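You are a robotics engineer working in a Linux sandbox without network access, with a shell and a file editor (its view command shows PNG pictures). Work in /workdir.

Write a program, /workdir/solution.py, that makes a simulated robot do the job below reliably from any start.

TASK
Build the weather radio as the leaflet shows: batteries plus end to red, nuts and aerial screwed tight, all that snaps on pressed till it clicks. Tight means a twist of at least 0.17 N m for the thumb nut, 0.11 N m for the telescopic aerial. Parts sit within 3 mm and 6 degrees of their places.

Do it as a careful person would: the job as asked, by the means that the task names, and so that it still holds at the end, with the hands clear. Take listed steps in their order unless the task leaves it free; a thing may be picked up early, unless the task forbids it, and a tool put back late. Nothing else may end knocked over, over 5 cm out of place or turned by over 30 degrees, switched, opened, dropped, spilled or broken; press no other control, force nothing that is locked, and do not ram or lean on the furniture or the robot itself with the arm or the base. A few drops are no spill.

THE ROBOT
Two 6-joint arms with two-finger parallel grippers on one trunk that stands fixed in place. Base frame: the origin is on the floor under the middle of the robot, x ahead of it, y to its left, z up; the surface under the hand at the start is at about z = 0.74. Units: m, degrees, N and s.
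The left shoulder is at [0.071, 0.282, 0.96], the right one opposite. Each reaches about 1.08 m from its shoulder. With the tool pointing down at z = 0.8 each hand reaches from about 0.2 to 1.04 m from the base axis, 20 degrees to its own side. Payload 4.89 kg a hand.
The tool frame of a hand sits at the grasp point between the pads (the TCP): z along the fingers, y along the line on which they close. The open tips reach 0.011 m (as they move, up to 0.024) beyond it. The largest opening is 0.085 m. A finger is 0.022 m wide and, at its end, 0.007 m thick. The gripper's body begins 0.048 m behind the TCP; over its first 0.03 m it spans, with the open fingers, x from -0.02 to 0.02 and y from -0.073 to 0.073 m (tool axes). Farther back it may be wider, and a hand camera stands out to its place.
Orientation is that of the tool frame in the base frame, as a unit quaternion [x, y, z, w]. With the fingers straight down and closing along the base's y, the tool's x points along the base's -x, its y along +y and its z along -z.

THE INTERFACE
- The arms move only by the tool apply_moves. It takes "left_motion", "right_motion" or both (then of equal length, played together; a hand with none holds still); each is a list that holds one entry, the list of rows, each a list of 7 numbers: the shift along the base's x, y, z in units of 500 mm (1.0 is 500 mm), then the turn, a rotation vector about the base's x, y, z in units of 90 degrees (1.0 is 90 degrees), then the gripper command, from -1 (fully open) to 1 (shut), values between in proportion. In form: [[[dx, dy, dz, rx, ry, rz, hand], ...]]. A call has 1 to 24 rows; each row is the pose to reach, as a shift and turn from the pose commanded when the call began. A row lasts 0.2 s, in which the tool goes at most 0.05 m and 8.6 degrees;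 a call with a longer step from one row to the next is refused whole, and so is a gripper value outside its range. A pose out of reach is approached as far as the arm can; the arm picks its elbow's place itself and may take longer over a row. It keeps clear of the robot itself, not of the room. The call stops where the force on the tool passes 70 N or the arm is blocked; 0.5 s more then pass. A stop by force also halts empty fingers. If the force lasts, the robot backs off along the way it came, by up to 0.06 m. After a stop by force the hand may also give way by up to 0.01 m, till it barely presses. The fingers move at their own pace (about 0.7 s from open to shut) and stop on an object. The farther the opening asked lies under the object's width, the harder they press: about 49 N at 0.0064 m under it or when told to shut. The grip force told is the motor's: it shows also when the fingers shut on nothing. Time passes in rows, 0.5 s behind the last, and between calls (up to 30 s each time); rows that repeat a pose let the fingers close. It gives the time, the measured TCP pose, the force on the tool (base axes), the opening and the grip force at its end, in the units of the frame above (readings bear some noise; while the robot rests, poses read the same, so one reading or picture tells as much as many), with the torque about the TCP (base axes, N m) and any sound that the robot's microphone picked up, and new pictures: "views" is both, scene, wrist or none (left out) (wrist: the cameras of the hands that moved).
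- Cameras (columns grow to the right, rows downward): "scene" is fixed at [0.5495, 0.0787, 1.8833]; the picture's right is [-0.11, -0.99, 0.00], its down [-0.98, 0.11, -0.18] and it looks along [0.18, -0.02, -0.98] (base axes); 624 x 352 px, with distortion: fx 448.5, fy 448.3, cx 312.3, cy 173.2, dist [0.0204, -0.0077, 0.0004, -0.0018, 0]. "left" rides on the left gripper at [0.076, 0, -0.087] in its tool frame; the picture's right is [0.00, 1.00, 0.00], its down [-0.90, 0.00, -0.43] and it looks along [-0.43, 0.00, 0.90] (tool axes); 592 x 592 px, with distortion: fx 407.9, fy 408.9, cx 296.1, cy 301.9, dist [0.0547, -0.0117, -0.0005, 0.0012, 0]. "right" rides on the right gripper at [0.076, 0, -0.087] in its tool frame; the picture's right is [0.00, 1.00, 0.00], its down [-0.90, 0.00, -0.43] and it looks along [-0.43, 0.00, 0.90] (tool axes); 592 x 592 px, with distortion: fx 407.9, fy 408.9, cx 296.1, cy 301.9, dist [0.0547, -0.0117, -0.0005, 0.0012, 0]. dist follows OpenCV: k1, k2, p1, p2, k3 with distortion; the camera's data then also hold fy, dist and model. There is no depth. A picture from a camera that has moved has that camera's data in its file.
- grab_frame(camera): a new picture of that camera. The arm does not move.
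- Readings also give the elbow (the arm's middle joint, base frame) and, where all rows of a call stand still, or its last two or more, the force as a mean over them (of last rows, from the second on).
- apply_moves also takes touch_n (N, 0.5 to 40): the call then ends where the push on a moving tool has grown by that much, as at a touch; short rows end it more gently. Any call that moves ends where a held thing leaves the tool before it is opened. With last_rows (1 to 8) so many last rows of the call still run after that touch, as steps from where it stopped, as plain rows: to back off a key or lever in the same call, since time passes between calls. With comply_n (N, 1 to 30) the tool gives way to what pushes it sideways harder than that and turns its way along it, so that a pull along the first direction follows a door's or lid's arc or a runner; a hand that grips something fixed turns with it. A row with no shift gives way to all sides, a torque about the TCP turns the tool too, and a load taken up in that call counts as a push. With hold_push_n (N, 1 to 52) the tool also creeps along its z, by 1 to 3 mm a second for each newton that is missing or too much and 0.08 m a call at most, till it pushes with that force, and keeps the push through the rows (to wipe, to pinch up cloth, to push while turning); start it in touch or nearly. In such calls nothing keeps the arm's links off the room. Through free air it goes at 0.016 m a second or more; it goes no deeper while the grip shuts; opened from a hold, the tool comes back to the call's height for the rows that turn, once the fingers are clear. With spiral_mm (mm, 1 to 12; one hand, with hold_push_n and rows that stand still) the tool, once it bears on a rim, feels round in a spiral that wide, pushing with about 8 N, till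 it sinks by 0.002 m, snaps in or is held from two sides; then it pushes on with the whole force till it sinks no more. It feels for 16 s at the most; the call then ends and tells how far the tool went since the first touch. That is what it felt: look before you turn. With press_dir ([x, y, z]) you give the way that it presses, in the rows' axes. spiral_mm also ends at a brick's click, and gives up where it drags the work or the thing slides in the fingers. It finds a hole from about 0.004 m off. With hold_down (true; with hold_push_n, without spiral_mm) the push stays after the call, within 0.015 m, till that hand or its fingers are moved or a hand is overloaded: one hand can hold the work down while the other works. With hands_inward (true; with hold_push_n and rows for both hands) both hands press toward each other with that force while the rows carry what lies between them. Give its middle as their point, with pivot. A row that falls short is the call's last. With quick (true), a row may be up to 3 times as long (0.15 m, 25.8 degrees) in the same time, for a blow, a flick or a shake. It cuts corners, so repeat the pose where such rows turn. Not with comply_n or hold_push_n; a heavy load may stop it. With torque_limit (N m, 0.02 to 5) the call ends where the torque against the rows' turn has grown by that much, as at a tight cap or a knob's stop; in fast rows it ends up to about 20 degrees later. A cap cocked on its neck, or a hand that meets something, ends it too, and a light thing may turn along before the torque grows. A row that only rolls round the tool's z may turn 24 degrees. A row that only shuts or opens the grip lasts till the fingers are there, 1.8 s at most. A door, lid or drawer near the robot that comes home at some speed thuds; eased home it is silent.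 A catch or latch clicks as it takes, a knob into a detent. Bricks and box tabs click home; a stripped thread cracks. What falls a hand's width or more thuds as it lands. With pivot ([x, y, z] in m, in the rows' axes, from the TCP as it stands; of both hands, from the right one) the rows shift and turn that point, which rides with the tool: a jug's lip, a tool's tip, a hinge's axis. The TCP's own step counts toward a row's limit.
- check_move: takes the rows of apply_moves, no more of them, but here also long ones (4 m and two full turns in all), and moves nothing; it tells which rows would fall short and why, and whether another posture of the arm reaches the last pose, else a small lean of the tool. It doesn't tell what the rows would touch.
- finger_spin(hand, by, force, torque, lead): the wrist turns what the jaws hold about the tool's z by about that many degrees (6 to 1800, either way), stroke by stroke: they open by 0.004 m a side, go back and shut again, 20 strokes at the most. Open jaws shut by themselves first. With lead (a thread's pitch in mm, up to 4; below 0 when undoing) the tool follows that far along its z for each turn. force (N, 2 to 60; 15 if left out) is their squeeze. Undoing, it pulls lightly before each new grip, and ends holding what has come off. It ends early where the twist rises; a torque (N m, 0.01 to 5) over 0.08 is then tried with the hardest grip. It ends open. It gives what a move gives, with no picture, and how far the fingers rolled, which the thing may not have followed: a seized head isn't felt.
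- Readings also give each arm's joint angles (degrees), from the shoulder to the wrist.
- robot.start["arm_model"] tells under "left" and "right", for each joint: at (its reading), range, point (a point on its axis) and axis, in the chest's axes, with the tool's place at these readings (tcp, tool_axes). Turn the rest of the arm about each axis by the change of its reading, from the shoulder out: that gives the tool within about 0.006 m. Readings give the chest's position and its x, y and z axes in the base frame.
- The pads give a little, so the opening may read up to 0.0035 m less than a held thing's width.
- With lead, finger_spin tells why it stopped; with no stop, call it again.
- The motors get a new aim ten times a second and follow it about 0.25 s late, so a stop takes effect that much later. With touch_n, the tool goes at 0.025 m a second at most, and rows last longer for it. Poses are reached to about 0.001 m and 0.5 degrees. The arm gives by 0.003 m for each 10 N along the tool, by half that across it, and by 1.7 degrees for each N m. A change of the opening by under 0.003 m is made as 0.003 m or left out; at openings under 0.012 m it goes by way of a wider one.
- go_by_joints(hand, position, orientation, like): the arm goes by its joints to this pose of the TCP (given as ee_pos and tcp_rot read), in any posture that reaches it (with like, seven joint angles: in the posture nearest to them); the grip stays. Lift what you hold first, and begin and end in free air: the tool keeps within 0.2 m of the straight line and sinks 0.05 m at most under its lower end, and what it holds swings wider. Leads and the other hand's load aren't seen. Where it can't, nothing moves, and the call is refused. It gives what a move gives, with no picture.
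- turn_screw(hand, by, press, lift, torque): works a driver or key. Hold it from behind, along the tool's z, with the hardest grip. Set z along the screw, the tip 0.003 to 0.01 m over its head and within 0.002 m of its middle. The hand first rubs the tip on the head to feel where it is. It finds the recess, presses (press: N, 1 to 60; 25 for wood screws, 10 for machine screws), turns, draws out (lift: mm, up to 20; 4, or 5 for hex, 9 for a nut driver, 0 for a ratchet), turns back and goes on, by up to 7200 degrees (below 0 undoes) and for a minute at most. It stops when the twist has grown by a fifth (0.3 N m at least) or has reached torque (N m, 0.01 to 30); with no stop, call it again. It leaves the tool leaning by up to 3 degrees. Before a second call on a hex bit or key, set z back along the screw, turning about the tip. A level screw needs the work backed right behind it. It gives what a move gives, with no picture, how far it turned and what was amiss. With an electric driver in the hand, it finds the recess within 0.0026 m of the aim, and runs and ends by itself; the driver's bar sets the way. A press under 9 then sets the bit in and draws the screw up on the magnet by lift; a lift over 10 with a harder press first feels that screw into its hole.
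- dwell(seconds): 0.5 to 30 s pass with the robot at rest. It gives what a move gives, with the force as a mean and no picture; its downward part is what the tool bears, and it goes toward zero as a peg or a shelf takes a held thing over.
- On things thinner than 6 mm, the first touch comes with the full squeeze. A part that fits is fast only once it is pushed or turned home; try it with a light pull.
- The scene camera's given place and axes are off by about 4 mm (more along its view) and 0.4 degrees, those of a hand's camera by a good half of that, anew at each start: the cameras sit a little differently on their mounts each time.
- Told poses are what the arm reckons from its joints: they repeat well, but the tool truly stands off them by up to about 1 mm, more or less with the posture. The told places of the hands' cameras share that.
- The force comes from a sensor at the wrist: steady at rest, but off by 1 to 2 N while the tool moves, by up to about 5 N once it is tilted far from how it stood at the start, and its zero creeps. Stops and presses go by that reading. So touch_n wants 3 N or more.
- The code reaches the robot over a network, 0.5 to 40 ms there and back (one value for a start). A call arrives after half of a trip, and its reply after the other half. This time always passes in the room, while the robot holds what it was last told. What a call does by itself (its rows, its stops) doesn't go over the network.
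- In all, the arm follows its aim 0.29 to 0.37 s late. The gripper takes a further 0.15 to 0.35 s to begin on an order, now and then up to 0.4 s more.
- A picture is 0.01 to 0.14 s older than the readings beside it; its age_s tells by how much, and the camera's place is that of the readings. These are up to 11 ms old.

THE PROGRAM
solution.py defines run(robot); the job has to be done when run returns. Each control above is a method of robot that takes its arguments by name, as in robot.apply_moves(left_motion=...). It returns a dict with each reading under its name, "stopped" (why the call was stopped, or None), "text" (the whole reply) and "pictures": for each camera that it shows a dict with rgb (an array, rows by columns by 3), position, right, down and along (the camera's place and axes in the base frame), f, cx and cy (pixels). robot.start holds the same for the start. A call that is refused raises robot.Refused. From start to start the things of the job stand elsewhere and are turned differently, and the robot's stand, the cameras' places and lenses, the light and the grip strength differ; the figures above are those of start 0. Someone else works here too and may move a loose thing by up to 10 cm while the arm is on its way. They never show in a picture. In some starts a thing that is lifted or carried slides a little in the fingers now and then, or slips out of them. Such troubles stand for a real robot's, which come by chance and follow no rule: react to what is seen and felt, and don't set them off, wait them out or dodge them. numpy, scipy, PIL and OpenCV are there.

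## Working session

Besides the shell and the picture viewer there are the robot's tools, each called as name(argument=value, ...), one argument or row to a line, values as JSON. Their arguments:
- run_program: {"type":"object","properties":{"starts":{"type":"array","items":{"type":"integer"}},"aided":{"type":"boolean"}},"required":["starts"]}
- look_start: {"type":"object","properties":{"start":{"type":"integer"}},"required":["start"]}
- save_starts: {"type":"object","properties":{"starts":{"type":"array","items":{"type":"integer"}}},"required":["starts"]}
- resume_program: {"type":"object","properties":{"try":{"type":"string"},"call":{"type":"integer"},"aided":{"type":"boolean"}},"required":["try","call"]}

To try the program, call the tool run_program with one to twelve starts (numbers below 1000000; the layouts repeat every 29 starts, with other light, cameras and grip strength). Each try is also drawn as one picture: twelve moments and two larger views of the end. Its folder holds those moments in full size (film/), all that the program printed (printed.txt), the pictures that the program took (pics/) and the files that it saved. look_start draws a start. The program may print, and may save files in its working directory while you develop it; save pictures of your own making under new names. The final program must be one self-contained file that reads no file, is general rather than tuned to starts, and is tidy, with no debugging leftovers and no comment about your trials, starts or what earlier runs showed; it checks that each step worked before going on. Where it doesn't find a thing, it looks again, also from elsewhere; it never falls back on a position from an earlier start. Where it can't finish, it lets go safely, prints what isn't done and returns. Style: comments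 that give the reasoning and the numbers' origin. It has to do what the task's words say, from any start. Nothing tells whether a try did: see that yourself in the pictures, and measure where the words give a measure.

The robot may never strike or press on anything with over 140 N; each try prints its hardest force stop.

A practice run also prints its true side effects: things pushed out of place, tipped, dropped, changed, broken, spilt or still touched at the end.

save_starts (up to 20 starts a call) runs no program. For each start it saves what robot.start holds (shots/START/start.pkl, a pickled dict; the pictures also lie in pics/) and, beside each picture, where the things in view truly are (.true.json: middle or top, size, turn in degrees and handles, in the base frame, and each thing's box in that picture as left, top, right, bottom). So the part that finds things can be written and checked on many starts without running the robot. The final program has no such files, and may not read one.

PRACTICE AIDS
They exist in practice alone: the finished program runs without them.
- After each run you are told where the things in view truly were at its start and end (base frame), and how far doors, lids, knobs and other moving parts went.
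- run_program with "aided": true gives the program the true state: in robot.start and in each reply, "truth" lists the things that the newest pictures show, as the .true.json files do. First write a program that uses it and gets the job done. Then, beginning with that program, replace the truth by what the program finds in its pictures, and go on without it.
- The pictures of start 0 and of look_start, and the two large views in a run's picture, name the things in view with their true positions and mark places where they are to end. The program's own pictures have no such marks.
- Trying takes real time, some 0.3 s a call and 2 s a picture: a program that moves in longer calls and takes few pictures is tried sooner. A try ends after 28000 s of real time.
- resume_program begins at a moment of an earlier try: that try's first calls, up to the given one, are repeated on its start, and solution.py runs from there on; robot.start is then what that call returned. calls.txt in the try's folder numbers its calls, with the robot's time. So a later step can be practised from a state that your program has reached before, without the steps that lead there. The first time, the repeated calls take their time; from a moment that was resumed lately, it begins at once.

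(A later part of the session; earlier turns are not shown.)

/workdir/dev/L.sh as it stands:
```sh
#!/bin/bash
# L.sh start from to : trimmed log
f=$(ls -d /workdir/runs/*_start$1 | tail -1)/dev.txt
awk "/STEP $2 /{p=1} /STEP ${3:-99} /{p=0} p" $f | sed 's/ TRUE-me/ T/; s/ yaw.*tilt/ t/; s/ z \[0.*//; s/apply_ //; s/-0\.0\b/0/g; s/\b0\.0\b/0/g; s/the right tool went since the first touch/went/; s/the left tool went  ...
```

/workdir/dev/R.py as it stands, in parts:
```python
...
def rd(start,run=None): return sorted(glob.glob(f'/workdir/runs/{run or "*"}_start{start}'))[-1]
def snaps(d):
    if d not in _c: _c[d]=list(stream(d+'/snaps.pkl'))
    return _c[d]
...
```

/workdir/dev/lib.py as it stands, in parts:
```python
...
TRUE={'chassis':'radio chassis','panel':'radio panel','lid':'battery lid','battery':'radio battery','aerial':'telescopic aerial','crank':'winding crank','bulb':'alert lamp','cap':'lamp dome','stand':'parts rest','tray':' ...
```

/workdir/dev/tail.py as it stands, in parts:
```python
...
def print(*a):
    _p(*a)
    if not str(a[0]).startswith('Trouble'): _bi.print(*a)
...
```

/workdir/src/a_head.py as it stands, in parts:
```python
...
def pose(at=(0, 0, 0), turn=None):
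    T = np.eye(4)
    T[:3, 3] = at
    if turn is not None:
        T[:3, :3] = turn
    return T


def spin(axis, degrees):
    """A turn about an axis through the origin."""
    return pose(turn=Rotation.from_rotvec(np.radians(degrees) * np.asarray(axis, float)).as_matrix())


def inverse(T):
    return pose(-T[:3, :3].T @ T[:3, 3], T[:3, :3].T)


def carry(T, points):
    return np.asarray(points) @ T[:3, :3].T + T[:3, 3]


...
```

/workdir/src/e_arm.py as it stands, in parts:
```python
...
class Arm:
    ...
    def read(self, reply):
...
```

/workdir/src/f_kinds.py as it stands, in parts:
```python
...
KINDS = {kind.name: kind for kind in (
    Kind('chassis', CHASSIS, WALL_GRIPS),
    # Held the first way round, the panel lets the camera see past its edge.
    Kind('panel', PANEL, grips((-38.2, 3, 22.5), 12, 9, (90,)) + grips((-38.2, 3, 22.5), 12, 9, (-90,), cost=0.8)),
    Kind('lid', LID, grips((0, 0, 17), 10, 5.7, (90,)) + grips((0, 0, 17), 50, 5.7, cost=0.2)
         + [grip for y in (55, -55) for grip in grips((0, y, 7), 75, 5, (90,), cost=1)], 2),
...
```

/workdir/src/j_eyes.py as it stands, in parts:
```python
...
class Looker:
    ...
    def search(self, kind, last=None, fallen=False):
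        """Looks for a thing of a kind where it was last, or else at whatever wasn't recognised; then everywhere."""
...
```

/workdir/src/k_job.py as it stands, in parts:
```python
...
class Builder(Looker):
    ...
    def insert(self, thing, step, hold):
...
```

```bash
cd /workdir; W=200 dev/L.sh 87 8 | sed -n 1,62p; echo; W=200 dev/L.sh 90 8 9;  W=200 dev/L.sh 92 8 9; W=200 dev/L.sh 95 8 9
```

```text
[244] STEP 8 lid cpu 37 t 467
[244] take lid r lean 0 w 10 open 32 cost 0.1 at [0.945 -0.216 0.776]
[247] refit lid 1 0.99 [-0.5 0.3 0][0 0 0.1] T [0 1.0 0] t 0
[249] refit lid 2 0.96 [-0.1 0.2 -0.1][0 0 0] T [0 1.0 0] t 0
[251] gripped 9.9 F [-0.2 -0.5 0.1]
[252] sight 0.99 [-0.5 0.1 0.3][-0.1 0 0.1] T [0 1.0 0] t 0
[253] insert lid r lean 0 w 10 open 32 cost 0 at [0.815 -0.057 0.813]
[256] sight 0.99 [-0.2 -0.4 -0.2][0.1 -0.2 -0.2] T [1.0 1.0 1.0] t 0
[256] refit chassis 1 0.89 [0.8 0.3 0][0 0 0.4] 
[259] r {'touch_': 4} at [816.8 -56.5 817.4] F [0.5 -0.6 0] tz -0.01 w 0.0099 | touch
[260] r {'hold_p': 20} at [818.1 -56.7 814.9] F [-3.4 -2.3 18.8] tz -0.04 w 0.0099 | 
[261] r {'hold_p': 20} at [818.2 -56.7 814.8] F [-0.4 -1.6 17.6] tz -0.04 w 0.0099 | 
[264] eased z 815.5 F [-0.1 -0.1 -0.1]
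[264] lowered True [0.2 0.2 2.4][0.1 -0.2 0.2] F [0.4 -0.4 -1.1] []
[267] inspect lid 0.96 [-0.1 -1.6 1.5][2.4 0.1 -0.3] T [1.0 -1.0 3.0] t 2
[267] approach lid r lean 0 w 0 open 0 cost 0 at [0.816 -0.056 0.834]
[269] refit chassis 1 0.74 [0.2 -0.4 0][0 0 -0.5] 
[271] r {'touch_': 4} at [815.8 -57.0 827.7] F [0.5 -0.5 0.8] tz 0 w 0 | touch
[271] top high 2.1 z 827.7
[272] r {'hold_p': 15} at [815.8 -57.1 827.6] F [-4.4 -2.9 14.8] tz -0.01 w 0 | 
[273] r {'hold_p': 25} at [815.9 -57.0 827.5] F [-7.7 -4.3 25.3] tz 0 w 0 | 
[274] r {'hold_p': 35} at [816.1 -57.0 827.4] F [-10.6 -5.4 34.2] tz -0.04 w 0 | 
[275] r {'hold_p': 45} at [816.2 -56.9 827.3] F [-13.8 -6.6 45.2] tz -0.03 w 0 | 
[276] r {'hold_p': 52} at [816.4 -56.9 827.3] F [-12.6 -6.3 51.5] tz -0.07 w 0 | 
[278] eased z 827.8 F [0.9 -0.2 2.0]
[279] Trouble: the lid does not click.
[279] RECOVER
[279] STEP 8 lid cpu 38 t 525
[279] take lid r lean 0 w 10 open 32 cost 0 at [0.816 -0.057 0.813]
[281] refit lid 1 0.74 [-0.3 0.2 0][0 0 0.3] T [3.0 1.0 3.0] t 2
[283] refit lid 2 0.72 [0 0 0.1][0 0 0] T [3.0 1.0 3.0] t 2
[285] gripped 9.9 F [0.7 -0.3 0.4]
[286] sight 0.92 [0.1 0 -2.5][0 -1.7 0.1] T [2.0 1.0 3.0] t 2
[287] insert lid r lean 0 w 10 open 32 cost 0 at [0.816 -0.057 0.813]
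[289] sight 0.87 [0.3 0.3 0.2][-0.2 -1.1 -0.3] T [3.0 1.0 2.0] t 2
[289] refit chassis 1 0.88 [-0.2 0.8 0][0 0 0.5] 
[292] r {'touch_': 4} at [816.6 -56.2 814.1] F [-0.1 -1.1 -1.0] tz -0.03 w 0.0099 | touch
[293] r {'hold_p': 20} at [816.5 -56.2 813.3] F [-4.4 -3.2 19.2] tz -0.08 w 0.0099 | 
[295] eased z 813.6 F [-0.6 -1.5 0.5]
[295] lowered True [0 0 0.5][0.1 0 -0.3] F [0.4 -2.1 -0.7] []
[298] inspect lid 0.93 [0.4 -1.3 4.0][3.3 0.3 0.1] T [3.0 0 3.0] t 2
[298] approach lid r lean 0 w 0 open 0 cost 0 at [0.816 -0.056 0.834]
[300] refit chassis 1 0.81 [0 -0.7 0][0 0 -0.4] 
[302] r {'touch_': 4} at [815.5 -56.8 827.6] F [0.2 -1.0 0.5] tz 0 w 0 | touch
[302] top high 2.0 z 827.6
[303] r {'hold_p': 15} at [815.5 -56.7 827.3] F [-4.7 -2.6 14.5] tz 0 w 0 | 
[304] r {'hold_p': 25} at [815.5 -56.7 827.3] F [-8.0 -4.0 24.9] tz -0.03 w 0 | 
[305] r {'hold_p': 35} at [815.6 -56.7 827.2] F [-10.8 -5.5 34.1] tz -0.03 w 0 | 
[306] r {'hold_p': 45} at [815.7 -56.7 827.2] F [-13.8 -6.7 44.7] tz 0 w 0 | 
[307] r {'hold_p': 52} at [815.8 -56.6 827.1] F [-16.0 -7.5 52.3] tz -0.04 w 0 | 
[310] eased z 827.6 F [-1.1 1.0 0]
[311] Trouble: the lid does not click.
[311] RECOVER
[311] STEP 8 lid cpu 39 t 570
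[311] take lid r lean 0 w 10 open 32 cost 0 at [0.816 -0.057 0.813]
[313] refit lid 1 0.73 [-0.2 0.2 0][0 0 0.3] T [4.0 1.0 3.0] t 2
[315] refit lid 2 0.72 [0.1 0.4 0.1][0 0 0.2] T [4.0 0 3.0] t 2
[317] gripped 9.9 F [0.7 -0.3 0.4]
[318] sight 0.93 [0.2 -0.3 -0.9][0.1 -1.0 0] T [5.0 0 2.0] t 2
[319] insert lid r lean 0 w 10 open 32 cost 0 at [0.816 -0.057 0.813]
[321] sight 0.88 [-0.7 0.2 -0.3][-0.1 -0.5 0.1] T [4.0 0 2.0] t 2
[321] SLID [-0.7 0.2 -0.3][-0.1 -0.5 0.1] T [4.0 0 2.0] t 2

[204] STEP 8 lid cpu 28 t 374
[204] take lid r lean 15 w 50 open 72 cost 0.3 at [0.959 -0.229 0.774]
[207] refit lid 1 0.87 [0.5 1.2 0][0 0 0.2] T [0 -1.0 0] t 0
[209] refit lid 2 0.86 [0.2 0 -0.1][0 0 0] T [0 -1.0 0] t 0
[211] gripped 50.0 F [-0.3 -1.1 1.3]
[212] sight 0.97 [-0.2 0.2 0.5][-0.4 0.9 -0.1] T [0 0 0] t 0
[213] insert lid r lean 15 w 50 open 72 cost 0.3 at [0.799 -0.097 0.812]
[216] sight 0.96 [0 0.1 -0.1][-0.1 -0.2 -0.1] T [0 -1.0 -1.0] t 0
[216] refit chassis 1 0.51 [-0.8 1.7 0][0 0 0] 
[219] r {'touch_': 4} at [799.0 -95.2 813.1] F [-1.1 0.4 0.9] tz -0.03 w 0.05 | touch
[220] r {'hold_p': 20} at [799.1 -95.5 812.0] F [-6.5 -2.6 20.1] tz -0.02 w 0.05 | heard: snap
[221] r {'hold_p': 20} at [799.1 -95.4 812.0] F [-2.8 -2.4 19.5] tz 0 w 0.05 | 
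[223] eased z 812.1 F [3.7 -1.3 0.2]
[223] lowered True [0.6 0.5 0.5][0.1 0.1 -0.1] F [2.5 -1.2 0] ['snap']
[226] inspect lid 0.99 [-0.5 -0.3 -0.4][-0.3 -0.3 0.3] T [2.0 -1.0 0] t 0
[227] STEP 8 lid cpu 33 t 418
[227] take lid r lean 0 w 10 open 32 cost 0.1 at [0.949 -0.247 0.776]
[230] refit lid 1 0.97 [-0.2 -0.2 0][0 0 0.1] T [0 0 0] t 0
[232] refit lid 2 0.93 [-0.1 0.2 -0.1][0 0 0] T [0 0 0] t 0
[234] gripped 10.0 F [-0.4 0.2 0.3]
[235] sight 1.00 [0.2 -0.3 0.5][0.1 0 -0.1] T [0 1.0 0] t 0
[236] insert lid r lean 0 w 10 open 32 cost 0 at [0.786 -0.125 0.813]
[239] sight 0.99 [0.1 0.3 2.8][-0.1 0.1 0.1] T [-1.0 0 -2.0] t 1
[239] SLID [0.1 0.3 2.8][-0.1 0.1 0.1] T [-1.0 0 1.0] t 1
[239] refit chassis 1 0.88 [0.6 0.2 0][0 0 0.3] 
[242] r {'touch_': 4} at [787.2 -125.8 820.0] F [-0.4 0 0] tz 0.02 w 0.01 | touch
[243] r {'hold_p': 20} at [787.1 -124.7 817.8] F [-3.9 -0.2 17.0] tz 0.08 w 0.0105 | 
[244] r {'hold_p': 20} at [787.0 -124.8 817.7] F [-2.2 1.1 19.7] tz -0.06 w 0.0105 | 
[246] eased z 817.5 F [-1.5 1.7 -0.3]
[246] lowered True [0 -0.4 1.7][-0.1 0.2 -0.2] F [-1.9 1.5 -1.0] []
[249] inspect lid 1.00 [0 -0.6 -0.9][0.2 -0.1 0.1] T [-1.0 0 1.0] t 0
[249] approach lid r lean 0 w 0 open 0 cost 0 at [0.787 -0.125 0.833]
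[251] refit chassis 1 0.81 [0.2 0 0][0 0 -0.2] 
[253] r {'touch_': 4} at [787.0 -125.2 826.9] F [-0.3 0.3 1.1] tz 0.01 w 0 | touch
[253] top high 1.5 z 826.9
[254] r {'hold_p': 15} at [787.2 -125.0 826.6] F [-4.0 -0.4 14.7] tz 0.07 w 0 | 
[255] r {'hold_p': 25} at [786.7 -124.7 825.6] F [-8.6 -2.0 24.4] tz 0.06 w 0 | heard: snap
[257] eased z 825.7 F [-1.3 0.8 1.9]
[233] STEP 8 lid cpu 34 t 446
[233] take lid r lean 30 w 75 open 85 cost 2.0 at [1.051 -0.387 0.76]
[236] refit lid 1 0.95 [0.7 0.2 -0.1][0 0 0.1] T [-1.0 1.0 0] t 0
[238] refit lid 2 0.95 [0.2 -0.1 -0.1][0 0 0] T [-1.0 1.0 0] t 0
[240] gripped 74.9 F [1.5 -0.1 1.0]
[241] sight 0.89 [-0.2 -0.5 1.6][0 0.2 0.3] T [-1.0 0 -1.0] t 0
[242] put_down r lean 30 w 75 open 85 cost 1.6 at [0.939 -0.415 0.76]
[246] sight 0.87 [0 0.2 0.2][-0.1 -0.1 0.1] T [0 1.0 -1.0] t 0
[248] r {'touch_': 4} at [939.0 -414.3 760.6] F [2.6 -0.2 1.5] tz -0.22 w 0.0749 | touch
[250] take lid r lean 0 w 10 open 32 cost 0 at [0.939 -0.471 0.776]
[252] refit lid 1 0.98 [0.3 1.8 0][0 0 -0.4] T [0 0 0] t 0
[254] refit lid 2 0.97 [-0.1 -0.1 -0.1][0 0 0] T [0 0 0] t 0
[256] gripped 9.9 F [0.2 -0.2 0.3]
[257] sight 1.00 [0.1 0.2 0.7][-0.1 0.1 0.1] T [0 0 0] t 0
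[258] insert lid r lean 0 w 10 open 32 cost 0 at [0.828 -0.185 0.813]
[261] sight 0.98 [0 0.1 -0.1][-0.1 0.1 0] T [0 0 0] t 0
[261] refit chassis 1 0.77 [-0.9 0.8 0][0 0 -0.1] 
[264] r {'touch_': 4} at [827.5 -184.3 816.7] F [2.7 -0.1 0.2] tz 0 w 0.0099 | touch
[265] r {'hold_p': 20} at [827.8 -183.8 815.5] F [1.3 0.1 20.1] tz -0.03 w 0.0099 | 
[266] r {'hold_p': 20} at [827.8 -183.8 815.4] F [-0.6 -0.6 21.2] tz 0 w 0.0099 | 
[268] eased z 815.4 F [3.1 -0.6 0.8]
[268] lowered True [0.2 0.8 2.9][-0.3 -0.4 -0.1] F [3.5 -1.0 0.5] []
[271] inspect lid 0.99 [-0.2 0 -0.9][-0.4 0.8 0.1] T [1.0 0 1.0] t 0
[271] approach lid r lean 0 w 0 open 0 cost 0 at [0.827 -0.184 0.833]
[273] refit chassis 1 0.79 [0.2 -0.2 0][0 0 0] 
[275] r {'touch_': 4} at [827.1 -183.7 826.3] F [0.5 -0.5 1.2] tz 0.01 w 0 | touch
[275] top high 1.3 z 826.3
[276] r {'hold_p': 15} at [827.7 -183.4 826.3] F [0.1 0.5 14.6] tz 0.01 w 0 | 
[277] r {'hold_p': 25} at [827.5 -183.4 825.2] F [-4.1 0.4 24.4] tz 0.01 w 0 | heard: snap
[279] eased z 825.3 F [0.1 0.2 0.6]
```

```bash
cd /workdir; sed -n 255,262p runs/022_start87/calls.txt | cut -c1-200; cat dev/ba.py | head -80; cat dev/lib.py; python - <<'E'
import sys; sys.path.insert(0,'dev')
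from R import *
S=snaps(rd(87)); s=[x for x in S if x['n']<=256][-1]
for t in s['things']:
    if t[0] in('chassis','lid'): print(t[0],t[1].round(4))
print([x for x in s['truth'] if 'lid' in x['name'] or 'chassis' in x['name']])
E
```

```text
255 490.2 s apply_moves
256 491.0 s apply_moves
257 492.1 s apply_moves
258 494.2 s apply_moves
259 496.1 s apply_moves
260 498.0 s apply_moves
261 499.9 s apply_moves
262 500.7 s apply_moves
from lib import *
def bundle(groups,mounts,iters=(10,8,6,4,3,3,3),dims=True,fitmount=True,dimsig=2.0):
    """groups: list of dict(solids,T,views=[(view,cam)],spacing,leeway); dims free per solid"""
    for reach in iters:
        blocks=[];N=12
        for g in groups:
            g.setdefault('init',np.array(g['solids'],float)); g['solids']=np.array(g['solids'],float)
            g['shape']=Shape(*g['solids'],spacing=g.get('spacing',1.5)); g['o']=N; N+=6+7*len(g['solids'])
        H=np.zeros((N,N));b=np.zeros(N);res=[]
        for g in groups:
            sh,T=g['shape'],g['T']
            for v,c in g['views']:
                v.T=v.told@mounts[c]
                o=Outline(v,sh,T,g.get('others',()),2000); off,w=o.match(T,reach)
                if not len(off): continue
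                w=robust(off,w,reach)/5; J=np.zeros((len(off),N)); S=o.slopes(T,T[:3,3]); J[:,g['o']:g['o']+6]=S
                Sc=-o.slopes(T,v.eye); J[:,6*c:6*c+6]=np.c_[Sc[:,:3]@v.T[:3,:3],Sc[:,3:]@v.T[:3,:3]]
                sol=sh.edges(carry(inverse(T),v.eye))[2][o.index]; u=(o.points-sh.centre[sol])/sh.half[sol]; gl=S[:,:3]@T[:3,:3]*MM
                for n,(s,uu,gg) in enumerate(zip(sol,u,gl)):
                    k=g['o']+6+7*s; J[n,k:k+2]=gg[:2]
                    J[n,k+2]=gg[2]*(1-uu[2])/2; J[n,k+5]=gg[2]*(1+uu[2])/2
                    if sh.round[s]:
                        r=np.hypot(*uu[:2]); J[n,k+(3 if r>0.99 else 6)]=gg[:2]@uu[:2]/r
                    else: J[n,k+3:k+5]=gg[:2]*uu[:2]
                H+=J.T@(J*w[:,None]); b+=J.T@(w*off); res.append(np.sqrt((w*off**2).sum()/w.sum()))
        P=np.zeros(N); P[:12]=1/np.square([.003]*3+[.005]*3+[.003]*3+[.005]*3) if fitmount else 1e14
        for g in groups:
            P[g['o']:g['o']+6]=1/np.square(g.get('leeway',[.01,.01,1e-5,1e-5,1e-5,.1]))
            n=len(g['solids']); sg=np.full((n,7),dimsig if dims else 1e-4); sg[:,2]=np.where(g['init'][:,2]-g['init'][:,5]<g.get('floor',0.1),1e-4,sg[:,2])
            for s in g.get('fixed',[]): sg[s]=1e-4
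            P[g['o']+6:g['o']+6+7*n]=1/sg.ravel()**2
        x=np.linalg.solve(H+np.diag(P),b)
        for c in (0,1): mounts[c]=mounts[c]@twisted(np.eye(4),x[6*c:6*c+6],np.zeros(3))
        for g in groups:
            g['T']=twisted(g['T'],x[g['o']:g['o']+6],g['T'][:3,3]); d=x[g['o']+6:g['o']+6+7*len(g['solids'])].reshape(-1,7); s=g['solids']
            s[:,:2]+=d[:,:2]; s[:,2]+=(d[:,2]+d[:,5])/2; s[:,5]=np.maximum(s[:,5]+(d[:,5]-d[:,2])/2,0.05); s[:,3]+=d[:,3]; s[:,4]+=np.where(s[:,6]>=0,d[:,3],d[:,4]); s[:,6]+=np.where(s[:,6]>0,d[:,6],0)
            s[:,3:5]=np.maximum(s[:,3:5],0.3)
    print('rms',np.round(res,2))
    for c in (0,1): print('mount',np.round(mounts[c][:3,3]*1000,2),np.round(turn_between(np.eye(4),mounts[c]),2))
    for g in groups: print(g.get('name'),np.round(g['T'][:3,3],4),round(yaw(g['T']),2))
def show(g):
    names=list(COLOURS)
    for s in g['solids']:
        if s[6]<0: print(f" box({s[0]:.1f},{s[1]:.1f}, {s[2]-s[5]:.1f},{s[2]+s[5]:.1f}, {2*s[3]:.1f},{2*s[4]:.1f},{names[int(s[7])]})",end='')
        else: print(f" disc({s[0]:.1f},{s[1]:.1f}, {s[2]-s[5]:.1f},{s[2]+s[5]:.1f}, {s[3]:.1f},{names[int(s[7])]},{s[6]:.1f})",end='')
    print()
import glob,pickle,os,time,sys
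for _f in sorted(glob.glob('/workdir/src/[a-z]_*.py')): exec(compile(open(_f).read(),_f,'exec'))
def load(f): return pickle.load(open(f,'rb'))
def rundir(l): return glob.glob(f'/workdir/runs/01[678]_start{l+29}')[0]
class FakeArm:
    def __init__(s,side): s.side=side; s.mount_error=np.eye(4); s.top_colour=None
def mkview(f,arm,b=None):
    p=load(f); arm.T,arm.opening=p['T'],p['opening']; return View(p,arm,b)
def survey_views(l):
    arms=[FakeArm('left'),FakeArm('right')]; V=[];Cv=[]; b=Bench()
    for a in arms:
        vs=[mkview(f'{rundir(l)}/{a.side}_s{k}.pkl',a,b) for k in range(4)]; a.top_colour=np.median([v.patches[0][1] for v in vs],0); V+=vs
        Cv+=[mkview(f'{rundir(l)}/{a.side}_c{k}.pkl',a,b) for k in range(3)]
    b.measure(V)
    return arms,V,Cv
def draw(v,items,sc=2,crop=None,gamma=0.8):
    im=cv2.resize((255*(np.clip(v.rgb,0,255)/255)**gamma).astype(np.uint8)[:,:,::-1],None,fx=sc,fy=sc,interpolation=cv2.INTER_CUBIC)
    allp=[]
    for it in items:
        shape,T=it[:2]; o=Outline(v,shape,T,it[2] if len(it)>2 else (),3000); px=v.project(carry(T,o.points)); off,w=o.match(T,3); allp.append(px)
        for p,a,b in zip(px,off,w):
            cv2.circle(im,tuple(np.round((p+0.5)*sc-0.5).astype(int)),1 if sc>1.5 else 0,(0,255,0) if b>0 and abs(a)<1.5 else (255,0,255),-1)
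    if crop:
        c=np.vstack(allp); c=((c.min(0)+c.max(0))/2*sc).astype(int) if len(c) else np.array([300,300])*sc
        c=np.int32(c); im=cv2.copyMakeBorder(im,crop,crop,crop,crop,0)[c[1]:c[1]+2*crop,c[0]:c[0]+2*crop]
    return np.ascontiguousarray(im)
def sheet(ims,cols,f='/workdir/dev/m.png'):
    ims=list(ims)
    while len(ims)%cols: ims.append(ims[0]*0)
    cv2.imwrite(f,np.vstack([np.hstack(ims[i:i+cols]) for i in range(0,len(ims),cols)]))
def yaw(T): return np.degrees(np.arctan2(T[1,0],T[0,0]))
TRUE={'chassis':'radio chassis','panel':'radio panel','lid':'battery lid','battery':'radio battery','aerial':'telescopic aerial','crank':'winding crank','bulb':'alert lamp','cap':'lamp dome','stand':'parts rest','tray':'battery rest'}
chassis [[ 7.000e-04  1.000e+00 -0.000e+00  8.149e-01]
 [-1.000e+00  7.000e-04 -0.000e+00  4.470e-02]
 [-0.000e+00  0.000e+00  1.000e+00  7.401e-01]
 [ 0.000e+00  0.000e+00  0.000e+00  1.000e+00]]
lid [[-0.008  -1.      0.006   0.8149]
 [ 1.     -0.008  -0.004  -0.0565]
 [ 0.004   0.006   1.      0.8224]
 [ 0.      0.      0.      1.    ]]
[{'name': 'radio chassis', 'centre': [0.815, 0.045, 0.769], 'size': [0.28, 0.16, 0.058], 'yaw': -90.0, 'tilt': 0, 'foot_top_z': [0.74, 0.798]}, {'name': 'battery lid', 'centre': [0.816, -0.056, 0.835], 'size': [0.075, 0.16, 0.024], 'yaw': -90.0, 'tilt': 0, 'foot_top_z': [0.822, 0.847]}]
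```

```bash
cd /workdir/dev; export OPENBLAS_NUM_THREADS=1; python R.py 87:269:chassis 87:256:chassis,lid; python - <<'E'
import sys; sys.path.insert(0,'/workdir/dev')
from R import *
S=snaps(rd(90)); seen={}
for s in S:
    for t in s['truth'] or (): seen.setdefault(t['name'],t['size'])
print(seen)
E
```

```text
{'radio chassis': [0.28, 0.16, 0.058], 'loudspeaker': [0.054, 0.054, 0.033], 'dynamo': [0.04, 0.04, 0.053], 'tuner board': [0.128, 0.042, 0.041], 'radio panel': [0.203, 0.16, 0.028], 'ferrite rod': [0.066, 0.016, 0.016], 'radio battery': [0.05, 0.026, 0.026], 'battery lid': [0.075, 0.16, 0.024], 'thumb nut': [0.025, 0.025, 0.016], 'telescopic aerial': [0.018, 0.018, 0.134], 'small knob': [0.022, 0.022, 0.017], 'tuning knob': [0.034, 0.034, 0.017]}
```

View /workdir/dev/m.png

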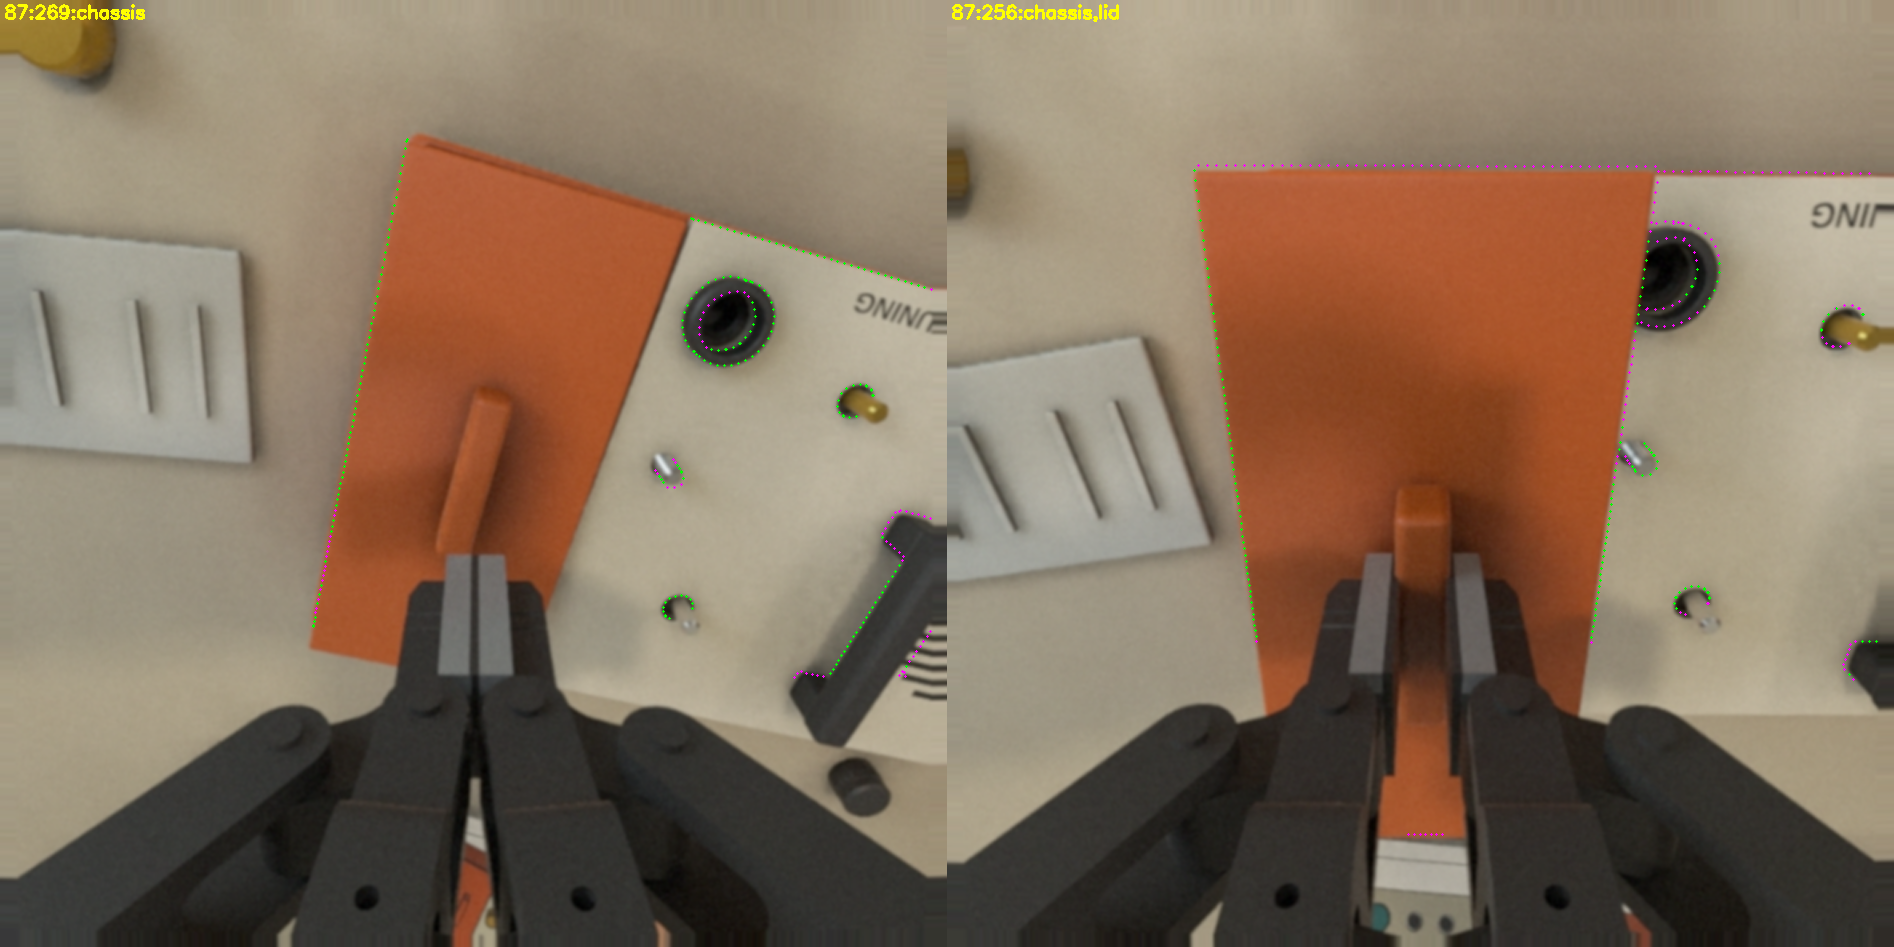

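```bash
cd /workdir/dev; export OPENBLAS_NUM_THREADS=1; ls -d ../runs/*/ | while read d; do [ -f $d/snaps.pkl ] && echo -n "$d "; done; echo; cat > q1.py <<'E'
from R import *
for d in sorted(glob.glob('/workdir/runs/*_start*')):
    if not os.path.exists(d+'/snaps.pkl'): continue
    prev=None; out=[]
    for s in snaps(d):
        a=s['arms'][s['side']=='right']
        if a['load'] is None: prev=None; continue
        name,T=s['things'][a['load']][:2]; k=KINDS[name]
        c=[x for x in s['truth'] or () if x['name']==TRUE.get(name,name)]
        if not c: continue
        mid=carry(T,k.shape.middle); x=min(c,key=lambda x:np.linalg.norm(np.array(x['centre'])-mid))
        p=carry(inverse(a['T']),np.array(x['centre']))*1000
        if prev is not None and prev[0]==name:
            dd=p-prev[1]
            if np.abs(dd).max()>1.9 or abs(x['tilt']-prev[2])>1.5: out.append(f"{s['n']} {name} d{dd.round(0)} tilt {prev[2]}->{x['tilt']}")
        prev=(name,p,x['tilt'])
    print(d[-11:],'; '.join(out))
E
python q1.py; grep -h -B3 "slipped" ../runs/02*/dev.txt ../runs/019*/dev.txt | grep -v "refit\|sight" | cut -c1-220
```

```text
../runs/020_start87/ ../runs/020_start88/ ../runs/020_start90/ ../runs/020_start92/ ../runs/020_start93/ ../runs/020_start95/ ../runs/021_start90/ ../runs/021_start92/ ../runs/021_start95/ ../runs/022_start87/ ../runs/022_start90/ ../runs/022_start92/ ../runs/022_start95/ 
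020_start87 
020_start88 
020_start90 125 ferrite rod d[-1.  0. -0.] tilt 3->13
020_start92 123 ferrite rod d[1. 0. 0.] tilt 41->38; 144 battery d[-1.  0.  0.] tilt 1->16
020_start93 198 battery d[-0.  0. -0.] tilt 1->4
020_start95 199 panel d[-1.  0.  3.] tilt 0->4
021_start90 
021_start92 166 battery d[-0.  2.  0.] tilt 0->8; 187 battery d[ 1.  0. -1.] tilt 0->13
021_start95 155 battery d[-0.  0. -0.] tilt 0->4; 195 battery d[-0.  0. -0.] tilt 147->143
022_start87 166 battery d[-1. -1. -0.] tilt 18->16; 188 battery d[ 0. -1.  6.] tilt 2->21; 397 lid d[-1. -0.  3.] tilt 2->0
022_start90 
022_start92 165 battery d[-1.  2.  0.] tilt 1->4; 186 battery d[-0. -0.  0.] tilt 0->16; 239 lid d[-0.  0.  3.] tilt 0->1; 331 thumb nut d[-1.  1. -0.] tilt 87->80; 340 thumb nut d[-1.  0. -1.] tilt 80->94; 349 thumb nut d[ 0. -1. -2.] tilt 94->108
022_start95 365 tuning knob d[ 0.  1. -1.] tilt 1->4; 373 tuning knob d[-1. -1. -5.] tilt 4->4
[450]  insert crank r lean 0 w 22 open 44 cost 0.0 at [0.824 -0.045 0.816]
[451]     r apply_ {} at [647.0 79.7 847.5] F [0.9 0.7 -0.1] tz -0.01 w 0.0 | stopped in row 2 (right hand): the held thing left the tool; the commanded pose is now the measured one
[451] Trouble: the crank slipped out of the fingers.
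--
[145]   gripped 25.5 F [1.2 -0.3 -0.3]
[147]     r apply_ {} at [676.4 77.3 800.9] F [0.1 -0.2 -0.8] tz 0.0 w 0.0 | stopped in row 4 (right hand): the held thing left the tool; the commanded pose is now the measured one
[147] Trouble: the battery slipped out of the fingers.
--
[298]   gripped 24.5 F [0.5 -0.3 0.6]
[300]     r apply_ {} at [727.3 -302.1 797.3] F [0.0 0.0 -0.8] tz 0.0 w 0.0 | stopped in row 4 (right hand): the held thing left the tool; the commanded pose is now the measured one
[300] Trouble: the thumb nut slipped out of the fingers.grep: ../runs/019*/dev.txt: No such file or directory
```

```bash
cd /workdir/dev; cat > q2.py <<'E'
import glob,re,sys,collections
R=collections.defaultdict(list)
for d in sorted(glob.glob('/workdir/runs/'+(sys.argv[1] if len(sys.argv)>1 else '02[0-9]')+'_start*')):
    try: L=open(d+'/dev.txt').read().split('\n')
    except: continue
    sp=''
    for l in L:
        m=re.search(r'STEP (\d+) (.*) cpu',l)
        if m: st=(int(m[1]),m[2])
        if "'spiral'" in l: sp='S'
        m=re.search(r'lowered (\w+) \[(.*?)\]',l)
        if m: R[st].append(sp+('' if m[1]=='True' else '!')+'('+m[2].replace('-0.0','0').replace('0.0','0')+')'); sp=''
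for k in sorted(R): print(k[0],k[1][:7],' '.join(R[k][-int(sys.argv[2]) if len(sys.argv)>2 else 0:]))
E
python q2.py '02[12]'
```

```text
0 dynamo (-0.7 0.5 0.8) (-0.6 0 0.2) (0.5 0.7 1.2) S(-1.0 -0.2 0.5) (0.2 0.2 0.9) S(-0.6 -0.4 0.2) (-0.6 -0.1 0.7)
1 loudspe (-0.4 0.2 0.4) (0.2 0.5 1.1) (-0.2 0.5 0.2) (0.3 0.2 0) (0.1 0.3 0.8) (-0.5 0 0.3) (-0.4 0 0.6)
2 tuner b (-0.1 0.2 0.3) (-0.2 0 -0.1) (-0.2 0.1 0.2) (-0.1 -0.3 0.8) (0.1 0.4 0.6) (0.1 0.2 -0.1) (-0.1 -0.1 0.7)
3 ferrite (-0.1 0.6 -0.3) (0.1 -0.2 1.2) (0.1 -0.1 0.9) (-0.5 0.5 0.4) (-0.4 0.2 0.5) (0.1 0.3 0.7) (0 0 0.9)
4 battery (-0.4 0.4 0.5) (-0.7 0.3 0.1) (0.7 0.1 -0.1) (-0.7 0 0) (0 0.3 0.3) (-0.7 0.2 0.2) (0.2 0.3 0)
5 battery (-0.4 0.1 0.5) (0.6 0.4 0.2) (0.4 0.5 0.1) (0.2 0.2 -0.7) (-0.5 0 0.2) (0.4 0.2 1.5) (0.5 -0.3 0.3)
6 battery (-0.3 0.2 0.3) (0.2 0.4 3.4) (-0.2 -0.8 3.0) (-0.4 0.6 0.2) (-0.2 0.2 0.2) (0.7 0.1 1.2) (-0.8 0.4 0.8)
7 panel (0.6 -0.2 1.0) (0.1 -0.3 0.3) (0 -0.5 0.3) (0.6 0 -0.4) (-0.6 -0.1 0.4) S(-0.3 -0.7 0.6) (0.2 -0.4 1.0)
8 lid (0.3 0 2.4) (-0.2 -0.4 -2.0) (-0.6 0.3 3.5) (0.2 0.2 2.4) (0 0 0.5) (0.1 0.2 1.7) !(-0.5 -0.5 3.3) (-0.1 0.2 0.4) S(0 -0.1 0.3) (0.4 0 2.4) (-0.5 0.1 1.2) (0.7 0.2 -0.9) (0.6 0.5 0.5) (0 -0.4 1.7) (0.2 0.8 2.9)
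9 thumb n (-0.6 -0.3 0) (-0.7 -0.2 -0.3) (0.6 -0.4 0.5) (-0.7 -0.4 -0.1) (0.2 0 0.3)
10 thumb n (0.1 -0.1 0.1) (0.2 -0.1 -0.2) (0.4 0.3 -1.1) S!(-2.4 1.9 4.9) S!(0.1 -1.8 3.0) S(1.9 -5.0 -5.1) (0.4 -0.1 0.7)
11 tuning  (-0.3 -0.2 0.5) (-0.1 -0.2 0.9) (-0.1 0.4 0.2) S!(-4.4 -0.9 2.6) S!(-3.0 0.6 2.7) S!(-1.8 -0.5 2.9)
12 small k (0.4 -1.9 0.2) (0.3 0.7 0.3) (0.1 0.1 -0.2)
13 small k (-0.1 0.1 1.1) (-0.4 0 0.8) (0.1 0.1 -0.7)
14 crank (1.3 1.8 1.4) (-0.1 -0.3 1.0)
15 bulb (-0.2 -0.3 -1.1) (0 -0.2 0.8)
16 cap (0.6 -0.1 1.1)
17 aerial (-0.7 -0.1 -1.4)
```

```bash
cd /workdir; cp solution.py dev/sol_keep.py; cat > solution.py <<'E'
def show(r):
    print([round(x*1000,1) for x in r['right_ee_pos']], r['right_force'], r['right_wrist_torque'], r['time_s'], [l for l in r['text'].split('\n') if l.startswith(('heard','stopped','the'))])
def run(robot):
    show(robot.start)
    still=[[0,0,0,0,0,0,1]]*6
    show(robot.apply_moves(right_motion=[still],hold_push_n=6,press_dir=[0,0,-1]))
    show(robot.apply_moves(right_motion=[still],hold_push_n=20,press_dir=[0,0,-1],spiral_mm=3))
    show(robot.apply_moves(right_motion=[still],hold_push_n=35,press_dir=[0,0,-1]))
E
```

```text
(no output)
```

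resume_program(
  try="022_start87",
  call=259,
)

```text
start 87: the program ran to its end; ended at 516 s after 3 calls; force stops 0; side effects: rd lid is still touched; picture: runs/023_start87/film.png
truly, at the start (base frame, m): radio chassis middle [0.815, 0.045, 0.769], turned -90.0 degrees; loudspeaker middle [0.684, 0.011, 0.756], turned -25.0 degrees; dynamo middle [0.741, -0.285, 0.766], turned 19.0 degrees; tuner board middle [0.684, 0.426, 0.76], turned 171.0 degrees; radio panel middle [0.875, 0.357, 0.754], turned 72.0 degrees; ferrite rod middle [0.714, -0.365, 0.748], turned 44.0 degrees; radio battery middle [0.953, 0.077, 0.753], turned -106.0 degrees; radio battery middle [0.677, 0.078, 0.753], turned 178.0 degrees; radio battery middle [0.884, -0.364, 0.753], turned 33.0 degrees; battery lid middle [0.945, -0.215, 0.752], turned 0.0 degrees; thumb nut middle [0.616, -0.004, 0.748], turned -154.0 degrees; thumb nut middle [0.734, -0.2, 0.748], turned 36.0 degrees; telescopic aerial middle [0.664, -0.248, 0.815], turned -80.0 degrees; small knob middle [0.954, -0.028, 0.749], turned -105.0 degrees; small knob middle [0.95, 0.171, 0.749], turned -15.0 degrees; tuning knob middle [0.612, 0.112, 0.749], turned 38.0 degrees
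truly, at the end (base frame, m): radio chassis middle [0.815, 0.045, 0.769], turned -90.0 degrees; loudspeaker middle [0.84, 0.134, 0.762], turned -94.0 degrees; dynamo middle [0.851, 0.025, 0.772], turned 0.0 degrees; tuner board middle [0.769, 0.092, 0.778], turned -90.0 degrees; radio panel middle [0.816, 0.083, 0.796], turned -90.0 degrees; radio battery middle [0.858, -0.057, 0.767], turned -90.0 degrees; radio battery middle [0.815, -0.057, 0.767], turned -90.0 degrees; battery lid middle [0.815, -0.057, 0.789], turned -90.0 degrees; thumb nut middle [0.616, -0.004, 0.748], turned -154.0 degrees; thumb nut middle [0.734, -0.2, 0.748], turned 36.0 degrees; telescopic aerial middle [0.664, -0.248, 0.815], turned -80.0 degrees; small knob middle [0.954, -0.028, 0.749], turned -105.0 degrees; small knob middle [0.95, 0.171, 0.749], turned -15.0 degrees; tuning knob middle [0.612, 0.112, 0.749], turned 38.0 degrees; winding crank middle [0.637, 0.18, 0.749], turned -173.0 degrees; alert lamp middle [0.647, -0.299, 0.747], turned 150.0 degrees
[816.7, -56.3, 817.5] [0.5, -0.6, 0.0] [0.06, 0.05, -0.01] 496.1 ["stopped in row 7 (right hand): the force on the tool changed by as much as was asked; the commanded pose now lies on the row's line, as far along as the tool got"]
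[817.0, -56.2, 817.5] [1.5, -1.2, 4.4] [0.17, 0.2, -0.01] 498.0 []
[814.7, -55.7, 814.2] [0.1, -0.2, 2.0] [0.08, 0.08, 0.0] 513.9 ['the right tool went since the first touch: [-0.0022, 0.0004, -0.0033]', 'stopped in row 6 (right hand): it sank and bears again, or is held from two sides; the commanded pose is now the measured one']
[814.5, -55.9, 812.4] [-8.9, -4.6, 33.1] [0.16, 0.31, 0.02] 515.7 ['heard: snap']
```

```bash
cd /workdir/dev; cp sol_keep.py ../solution.py; export OPENBLAS_NUM_THREADS=1; cat > q3.py <<'E'
from R import *
d=rd(90); last={}; first={}
for s in snaps(d):
    ch=[t for t in s['truth'] or () if 'chassis' in t['name']]
    for t in s['truth'] or ():
        first.setdefault(t['name'],t)
        if ch:
            C=pose(ch[0]['centre'][:2]+[0.74])@spin(Z,ch[0]['yaw']); p=carry(inverse(C),np.array(t['centre']))*1000
            if abs(p[0])<140 and abs(p[1])<80: last[t['name'],round(p[0]/20),round(p[1]/20)]=(s['n'],p.round(1),t['size'],t['tilt'],(np.array(t['foot_top_z'])*1000-740).round(), 'table z',(np.array(first[t['name']]['foot_top_z'])*1000-740).round(),first[t['name']]['tilt'])
for k,v in last.items(): print(k[0],*v)
E
python q3.py; W=150 ./L.sh 90 9 | grep -v "refit\|touch$\|eased\|approach\|hold_p.*| $" | head -70
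```

```text
radio chassis 523 [-0.  0. 29.] [0.28, 0.16, 0.058] 0 [ 0. 58.] table z [ 0. 58.] 0
dynamo 523 [20.5 35.8 32. ] [0.04, 0.04, 0.053] 0 [ 6. 59.] table z [ 0. 53.] 0
loudspeaker 523 [-89.5  26.1  22. ] [0.054, 0.054, 0.033] 0 [ 6. 39.] table z [ 0. 33.] 0
tuner board 523 [-48.9 -45.4  38. ] [0.128, 0.042, 0.041] 0 [18. 59.] table z [ 0. 41.] 0
ferrite rod 523 [-33.2  33.3  27. ] [0.066, 0.016, 0.016] 11 [18. 36.] table z [ 0. 16.] 0
radio battery 523 [100.4 -43.6  27. ] [0.05, 0.026, 0.026] 1 [14. 40.] table z [ 0. 26.] 0
radio battery 523 [100.7  -0.3  27. ] [0.05, 0.026, 0.026] 1 [14. 40.] table z [ 0. 26.] 0
radio battery 523 [101.  43.  27.] [0.05, 0.026, 0.026] 1 [14. 40.] table z [ 0. 26.] 0
radio panel 523 [-39.2   0.8  56. ] [0.203, 0.16, 0.028] 0 [42. 70.] table z [ 0. 28.] 0
battery lid 523 [100.7  -0.3  49. ] [0.075, 0.16, 0.024] 0 [37. 61.] table z [ 0. 24.] 0
thumb nut 523 [-122.2  -10.2   54. ] [0.025, 0.025, 0.016] 0 [46. 62.] table z [ 0. 16.] 0
thumb nut 523 [ 44.7 -13.5  54. ] [0.025, 0.025, 0.016] 0 [46. 62.] table z [ 0. 16.] 0
tuning knob 523 [ -3.6 -45.9  56. ] [0.034, 0.034, 0.017] 0 [48. 65.] table z [ 0. 17.] 0
small knob 523 [-96.2 -44.6  56. ] [0.022, 0.022, 0.017] 0 [48. 65.] table z [ 0. 17.] 0
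small knob 523 [-52.9 -44.9  56. ] [0.022, 0.022, 0.017] 0 [48. 65.] table z [ 0. 17.] 0
thumb nut 492 [-122.    -9.2   54. ] [0.025, 0.025, 0.016] 0 [46. 62.] table z [ 0. 16.] 0
telescopic aerial 523 [-122.2   63.4  113. ] [0.018, 0.018, 0.134] 0 [ 46. 180.] table z [  8. 142.] 0
[226] STEP 9 thumb nut cpu 29 t 415
[226] take thumb nut l lean 0 w 25 open 47 cost 0 at [0.642 0.056 0.767]
[233] gripped 24.8 F [0.6 0.4 0.3]
[234] sight 0.80 [-0.1 0.2 0.2][0 -0.1 0] T [0 0 0] t 0
[235] insert thumb nut l lean 0 w 25 open 47 cost 0 at [0.761 0.128 0.819]
[238] sight 0.83 [-0.1 0.2 0.2][0 -0.4 0] T [0 0 0] t 0
[243] lowered True [0.6 -0.4 0.5][0.1 0 -0.3] F [0.4 0 -0.2] []
[246] inspect thumb nut 0.95 [0 -0.2 0.8][10.7 -3.1 0] T [-1.0 0 1.0] t 0
[250] l finger {'by': 1440, 'torque': 0.22} at [762.3 126.9 817.8] F [0.4 0 -0.5] tz 0.02 w 0.0377 | fingers rolled: 1050.0
[251] l finger {'by': 1440, 'torque': 0.22} at [762.3 126.8 816.0] F [0.2 0.5 -0.4] tz 0 w 0.0377 | fingers rolled: 900.0
[252] l finger {'by': 930, 'torque': 0.22} at [762.4 126.9 815.3] F [0.8 0.4 -0.9] tz 0.01 w 0.0363 | fingers rolled: 199.0; stopped: twist rose to th
[258] top high -4.8 z 826.2
[259] STEP 10 thumb nut cpu 30 t 637
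[259] take thumb nut r lean 0 w 25 open 47 cost 0 at [0.633 -0.099 0.768]
[266] gripped 24.4 F [-0.3 -1.3 0.4]
[267] sight 0.80 [-0.2 -0.2 -0.8][0 -0.4 0] T [0 0 2.0] t 0
[268] insert thumb nut r lean 0 w 25 open 47 cost 0 at [0.78 -0.039 0.819]
[271] sight 0.82 [0.2 0.3 -0.3][0 -0.2 0] T [0 0 2.0] t 1
[274] lowered True [0.4 0.3 -1.1][-0.1 0 0.1] F [-0.3 -0.6 1.2] []
[277] inspect thumb nut 0.97 [0 -0.6 2.1][10.9 2.3 0] T [1.0 -1.0 1.0] t 0
[281] r finger {'by': 1440, 'torque': 0.22} at [779.1 -38.6 817.2] F [-0.4 -0.3 0.3] tz 0.01 w 0.0363 | fingers rolled: 1050.0
[282] r finger {'by': 1440, 'torque': 0.22} at [778.8 -39.4 814.9] F [-0.2 -0.6 0.3] tz -0.01 w 0.0363 | fingers rolled: 900.0
[283] r finger {'by': 930, 'torque': 0.22} at [779.1 -39.2 814.4] F [-0.6 -1.4 0.4] tz -0.01 w 0.0363 | fingers rolled: 199.0; stopped: twist rose to 
[289] top high -5.8 z 825.2
[290] STEP 11 tuning knob cpu 31 t 852
[290] take tuning knob r lean 0 w 34 open 56 cost 0 at [0.62 -0.014 0.766]
[296] gripped 33.7 F [-0.4 -0.7 1.4]
[297] sight 0.74 [-0.7 -0.1 0.4][0 -0.8 0] T [1.0 0 1.0] t 0
[298] insert tuning knob r lean 0 w 34 open 56 cost 0 at [0.741 0.005 0.816]
[301] sight 0.85 [0.2 0.1 0][0 -0.1 0] T [1.0 0 0] t 0
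[306] lowered True [-0.1 0.4 0.2][0.2 0.1 -0.2] F [-0.4 -0.6 1.3] []
[309] inspect tuning knob 0.94 [-0.3 -0.4 0.2][2.3 5.6 0] T [1.0 0 1.0] t 0
[313] top high -0.3 z 829.4
[316] r {'hold_p': 35} at [741.2 4.3 828.1] F [-7.6 -6.2 34.0] tz 0.06 w 0 | heard: snap
[319] STEP 12 small knob cpu 32 t 896
[319] take small knob l lean 0 w 22 open 44 cost 0 at [0.652 0.304 0.767]
[326] gripped 21.5 F [1.4 0.3 -0.9]
[327] sight 0.79 [-0.7 0.1 0.1][0 -0.4 0] T [1.0 0 1.0] t 0
[328] insert small knob l lean 0 w 22 open 44 cost 0 at [0.73 0.097 0.817]
[331] sight 0.79 [-0.2 0.1 0.1][0 -0.1 0] T [1.0 0 1.0] t 0
[337] lowered True [0.1 0.1 -0.2][0.2 0.2 -0.1] F [0.7 0.3 -0.5] []
[340] inspect small knob 0.93 [0 0 1.5][1.6 0 0] T [1.0 0 1.0] t 0
[344] top high 0.8 z 830.5
[345] l {'hold_p': 15} at [730.2 96.2 829.2] F [-2.7 2.0 15.1] tz 0 w 0 | heard: snap
[348] STEP 13 small knob cpu 33 t 944
[348] take small knob r lean 0 w 22 open 44 cost 0 at [0.77 -0.192 0.767]
[355] gripped 21.5 F [-0.4 -0.5 0.3]
[356] sight 0.71 [-0.4 -0.1 -0.3][0 -0.2 0] T [0 0 2.0] t 0
[357] insert small knob r lean 0 w 22 open 44 cost 0 at [0.735 0.054 0.817]
[360] sight 0.89 [0 0.2 -0.3][0 0.5 0] T [0 1.0 2.0] t 0
[365] lowered True [0.1 0.1 -0.7][0 0 -0.4] F [0.2 -0.9 1.5] []
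[368] inspect small knob 0.92 [0.2 0.5 0.7][2.5 -4.0 0] T [0 0 1.0] t 0
[372] top high -0.1 z 829.6
[374] r {'hold_p': 25} at [735.3 54.5 828.1] F [-6.5 -5.6 25.8] tz 0.01 w 0 | heard: snap
[377] STEP 14 crank cpu 34 t 993
[377] take crank l lean 45 w 44 open 66 cost 1.3 at [0.64 0.237 0.765]
[384] gripped 43.7 F [0.6 0.4 -0.3]
[385] sight 0.73 [-1.4 0.1 2.6][-0.3 2.4 0.6] 
[386] put_down l lean 45 w 44 open 66 cost 1.3 at [0.67 0.214 0.765]
[390] sight 0.58 [0.2 0.2 -0.8][0.1 -1.8 0] 
[394] take crank l lean 0 w 22 open 44 cost 0 at [0.67 0.195 0.768]
[400] gripped 21.8 F [1.8 0.5 -0.6]
[401] sight 0.66 [-0.2 0.5 1.2][0 -1.4 -0.3] 
[402] insert crank l lean 0 w 22 open 44 cost 0 at [0.825 -0.008 0.817]
[405] sight 0.66 [-0.6 -0.6 0.2][0 -0.5 0.4] 
[411] lowered True [-0.1 -0.3 1.0][0.3 0 -0.1] F [1.6 0.3 -0.8] []
[414] inspect crank 0.84 [0.1 -0.8 -1.1][-0.9 -0.2 0.5] 
[418] top high 0.4 z 830.6
[421] l {'hold_p': 35} at [825.4 -9.4 828.8] F [-4.0 4.0 35.1] tz 0.05 w 0 | heard: snap
[425] STEP 15 bulb cpu 35 t 1079
```

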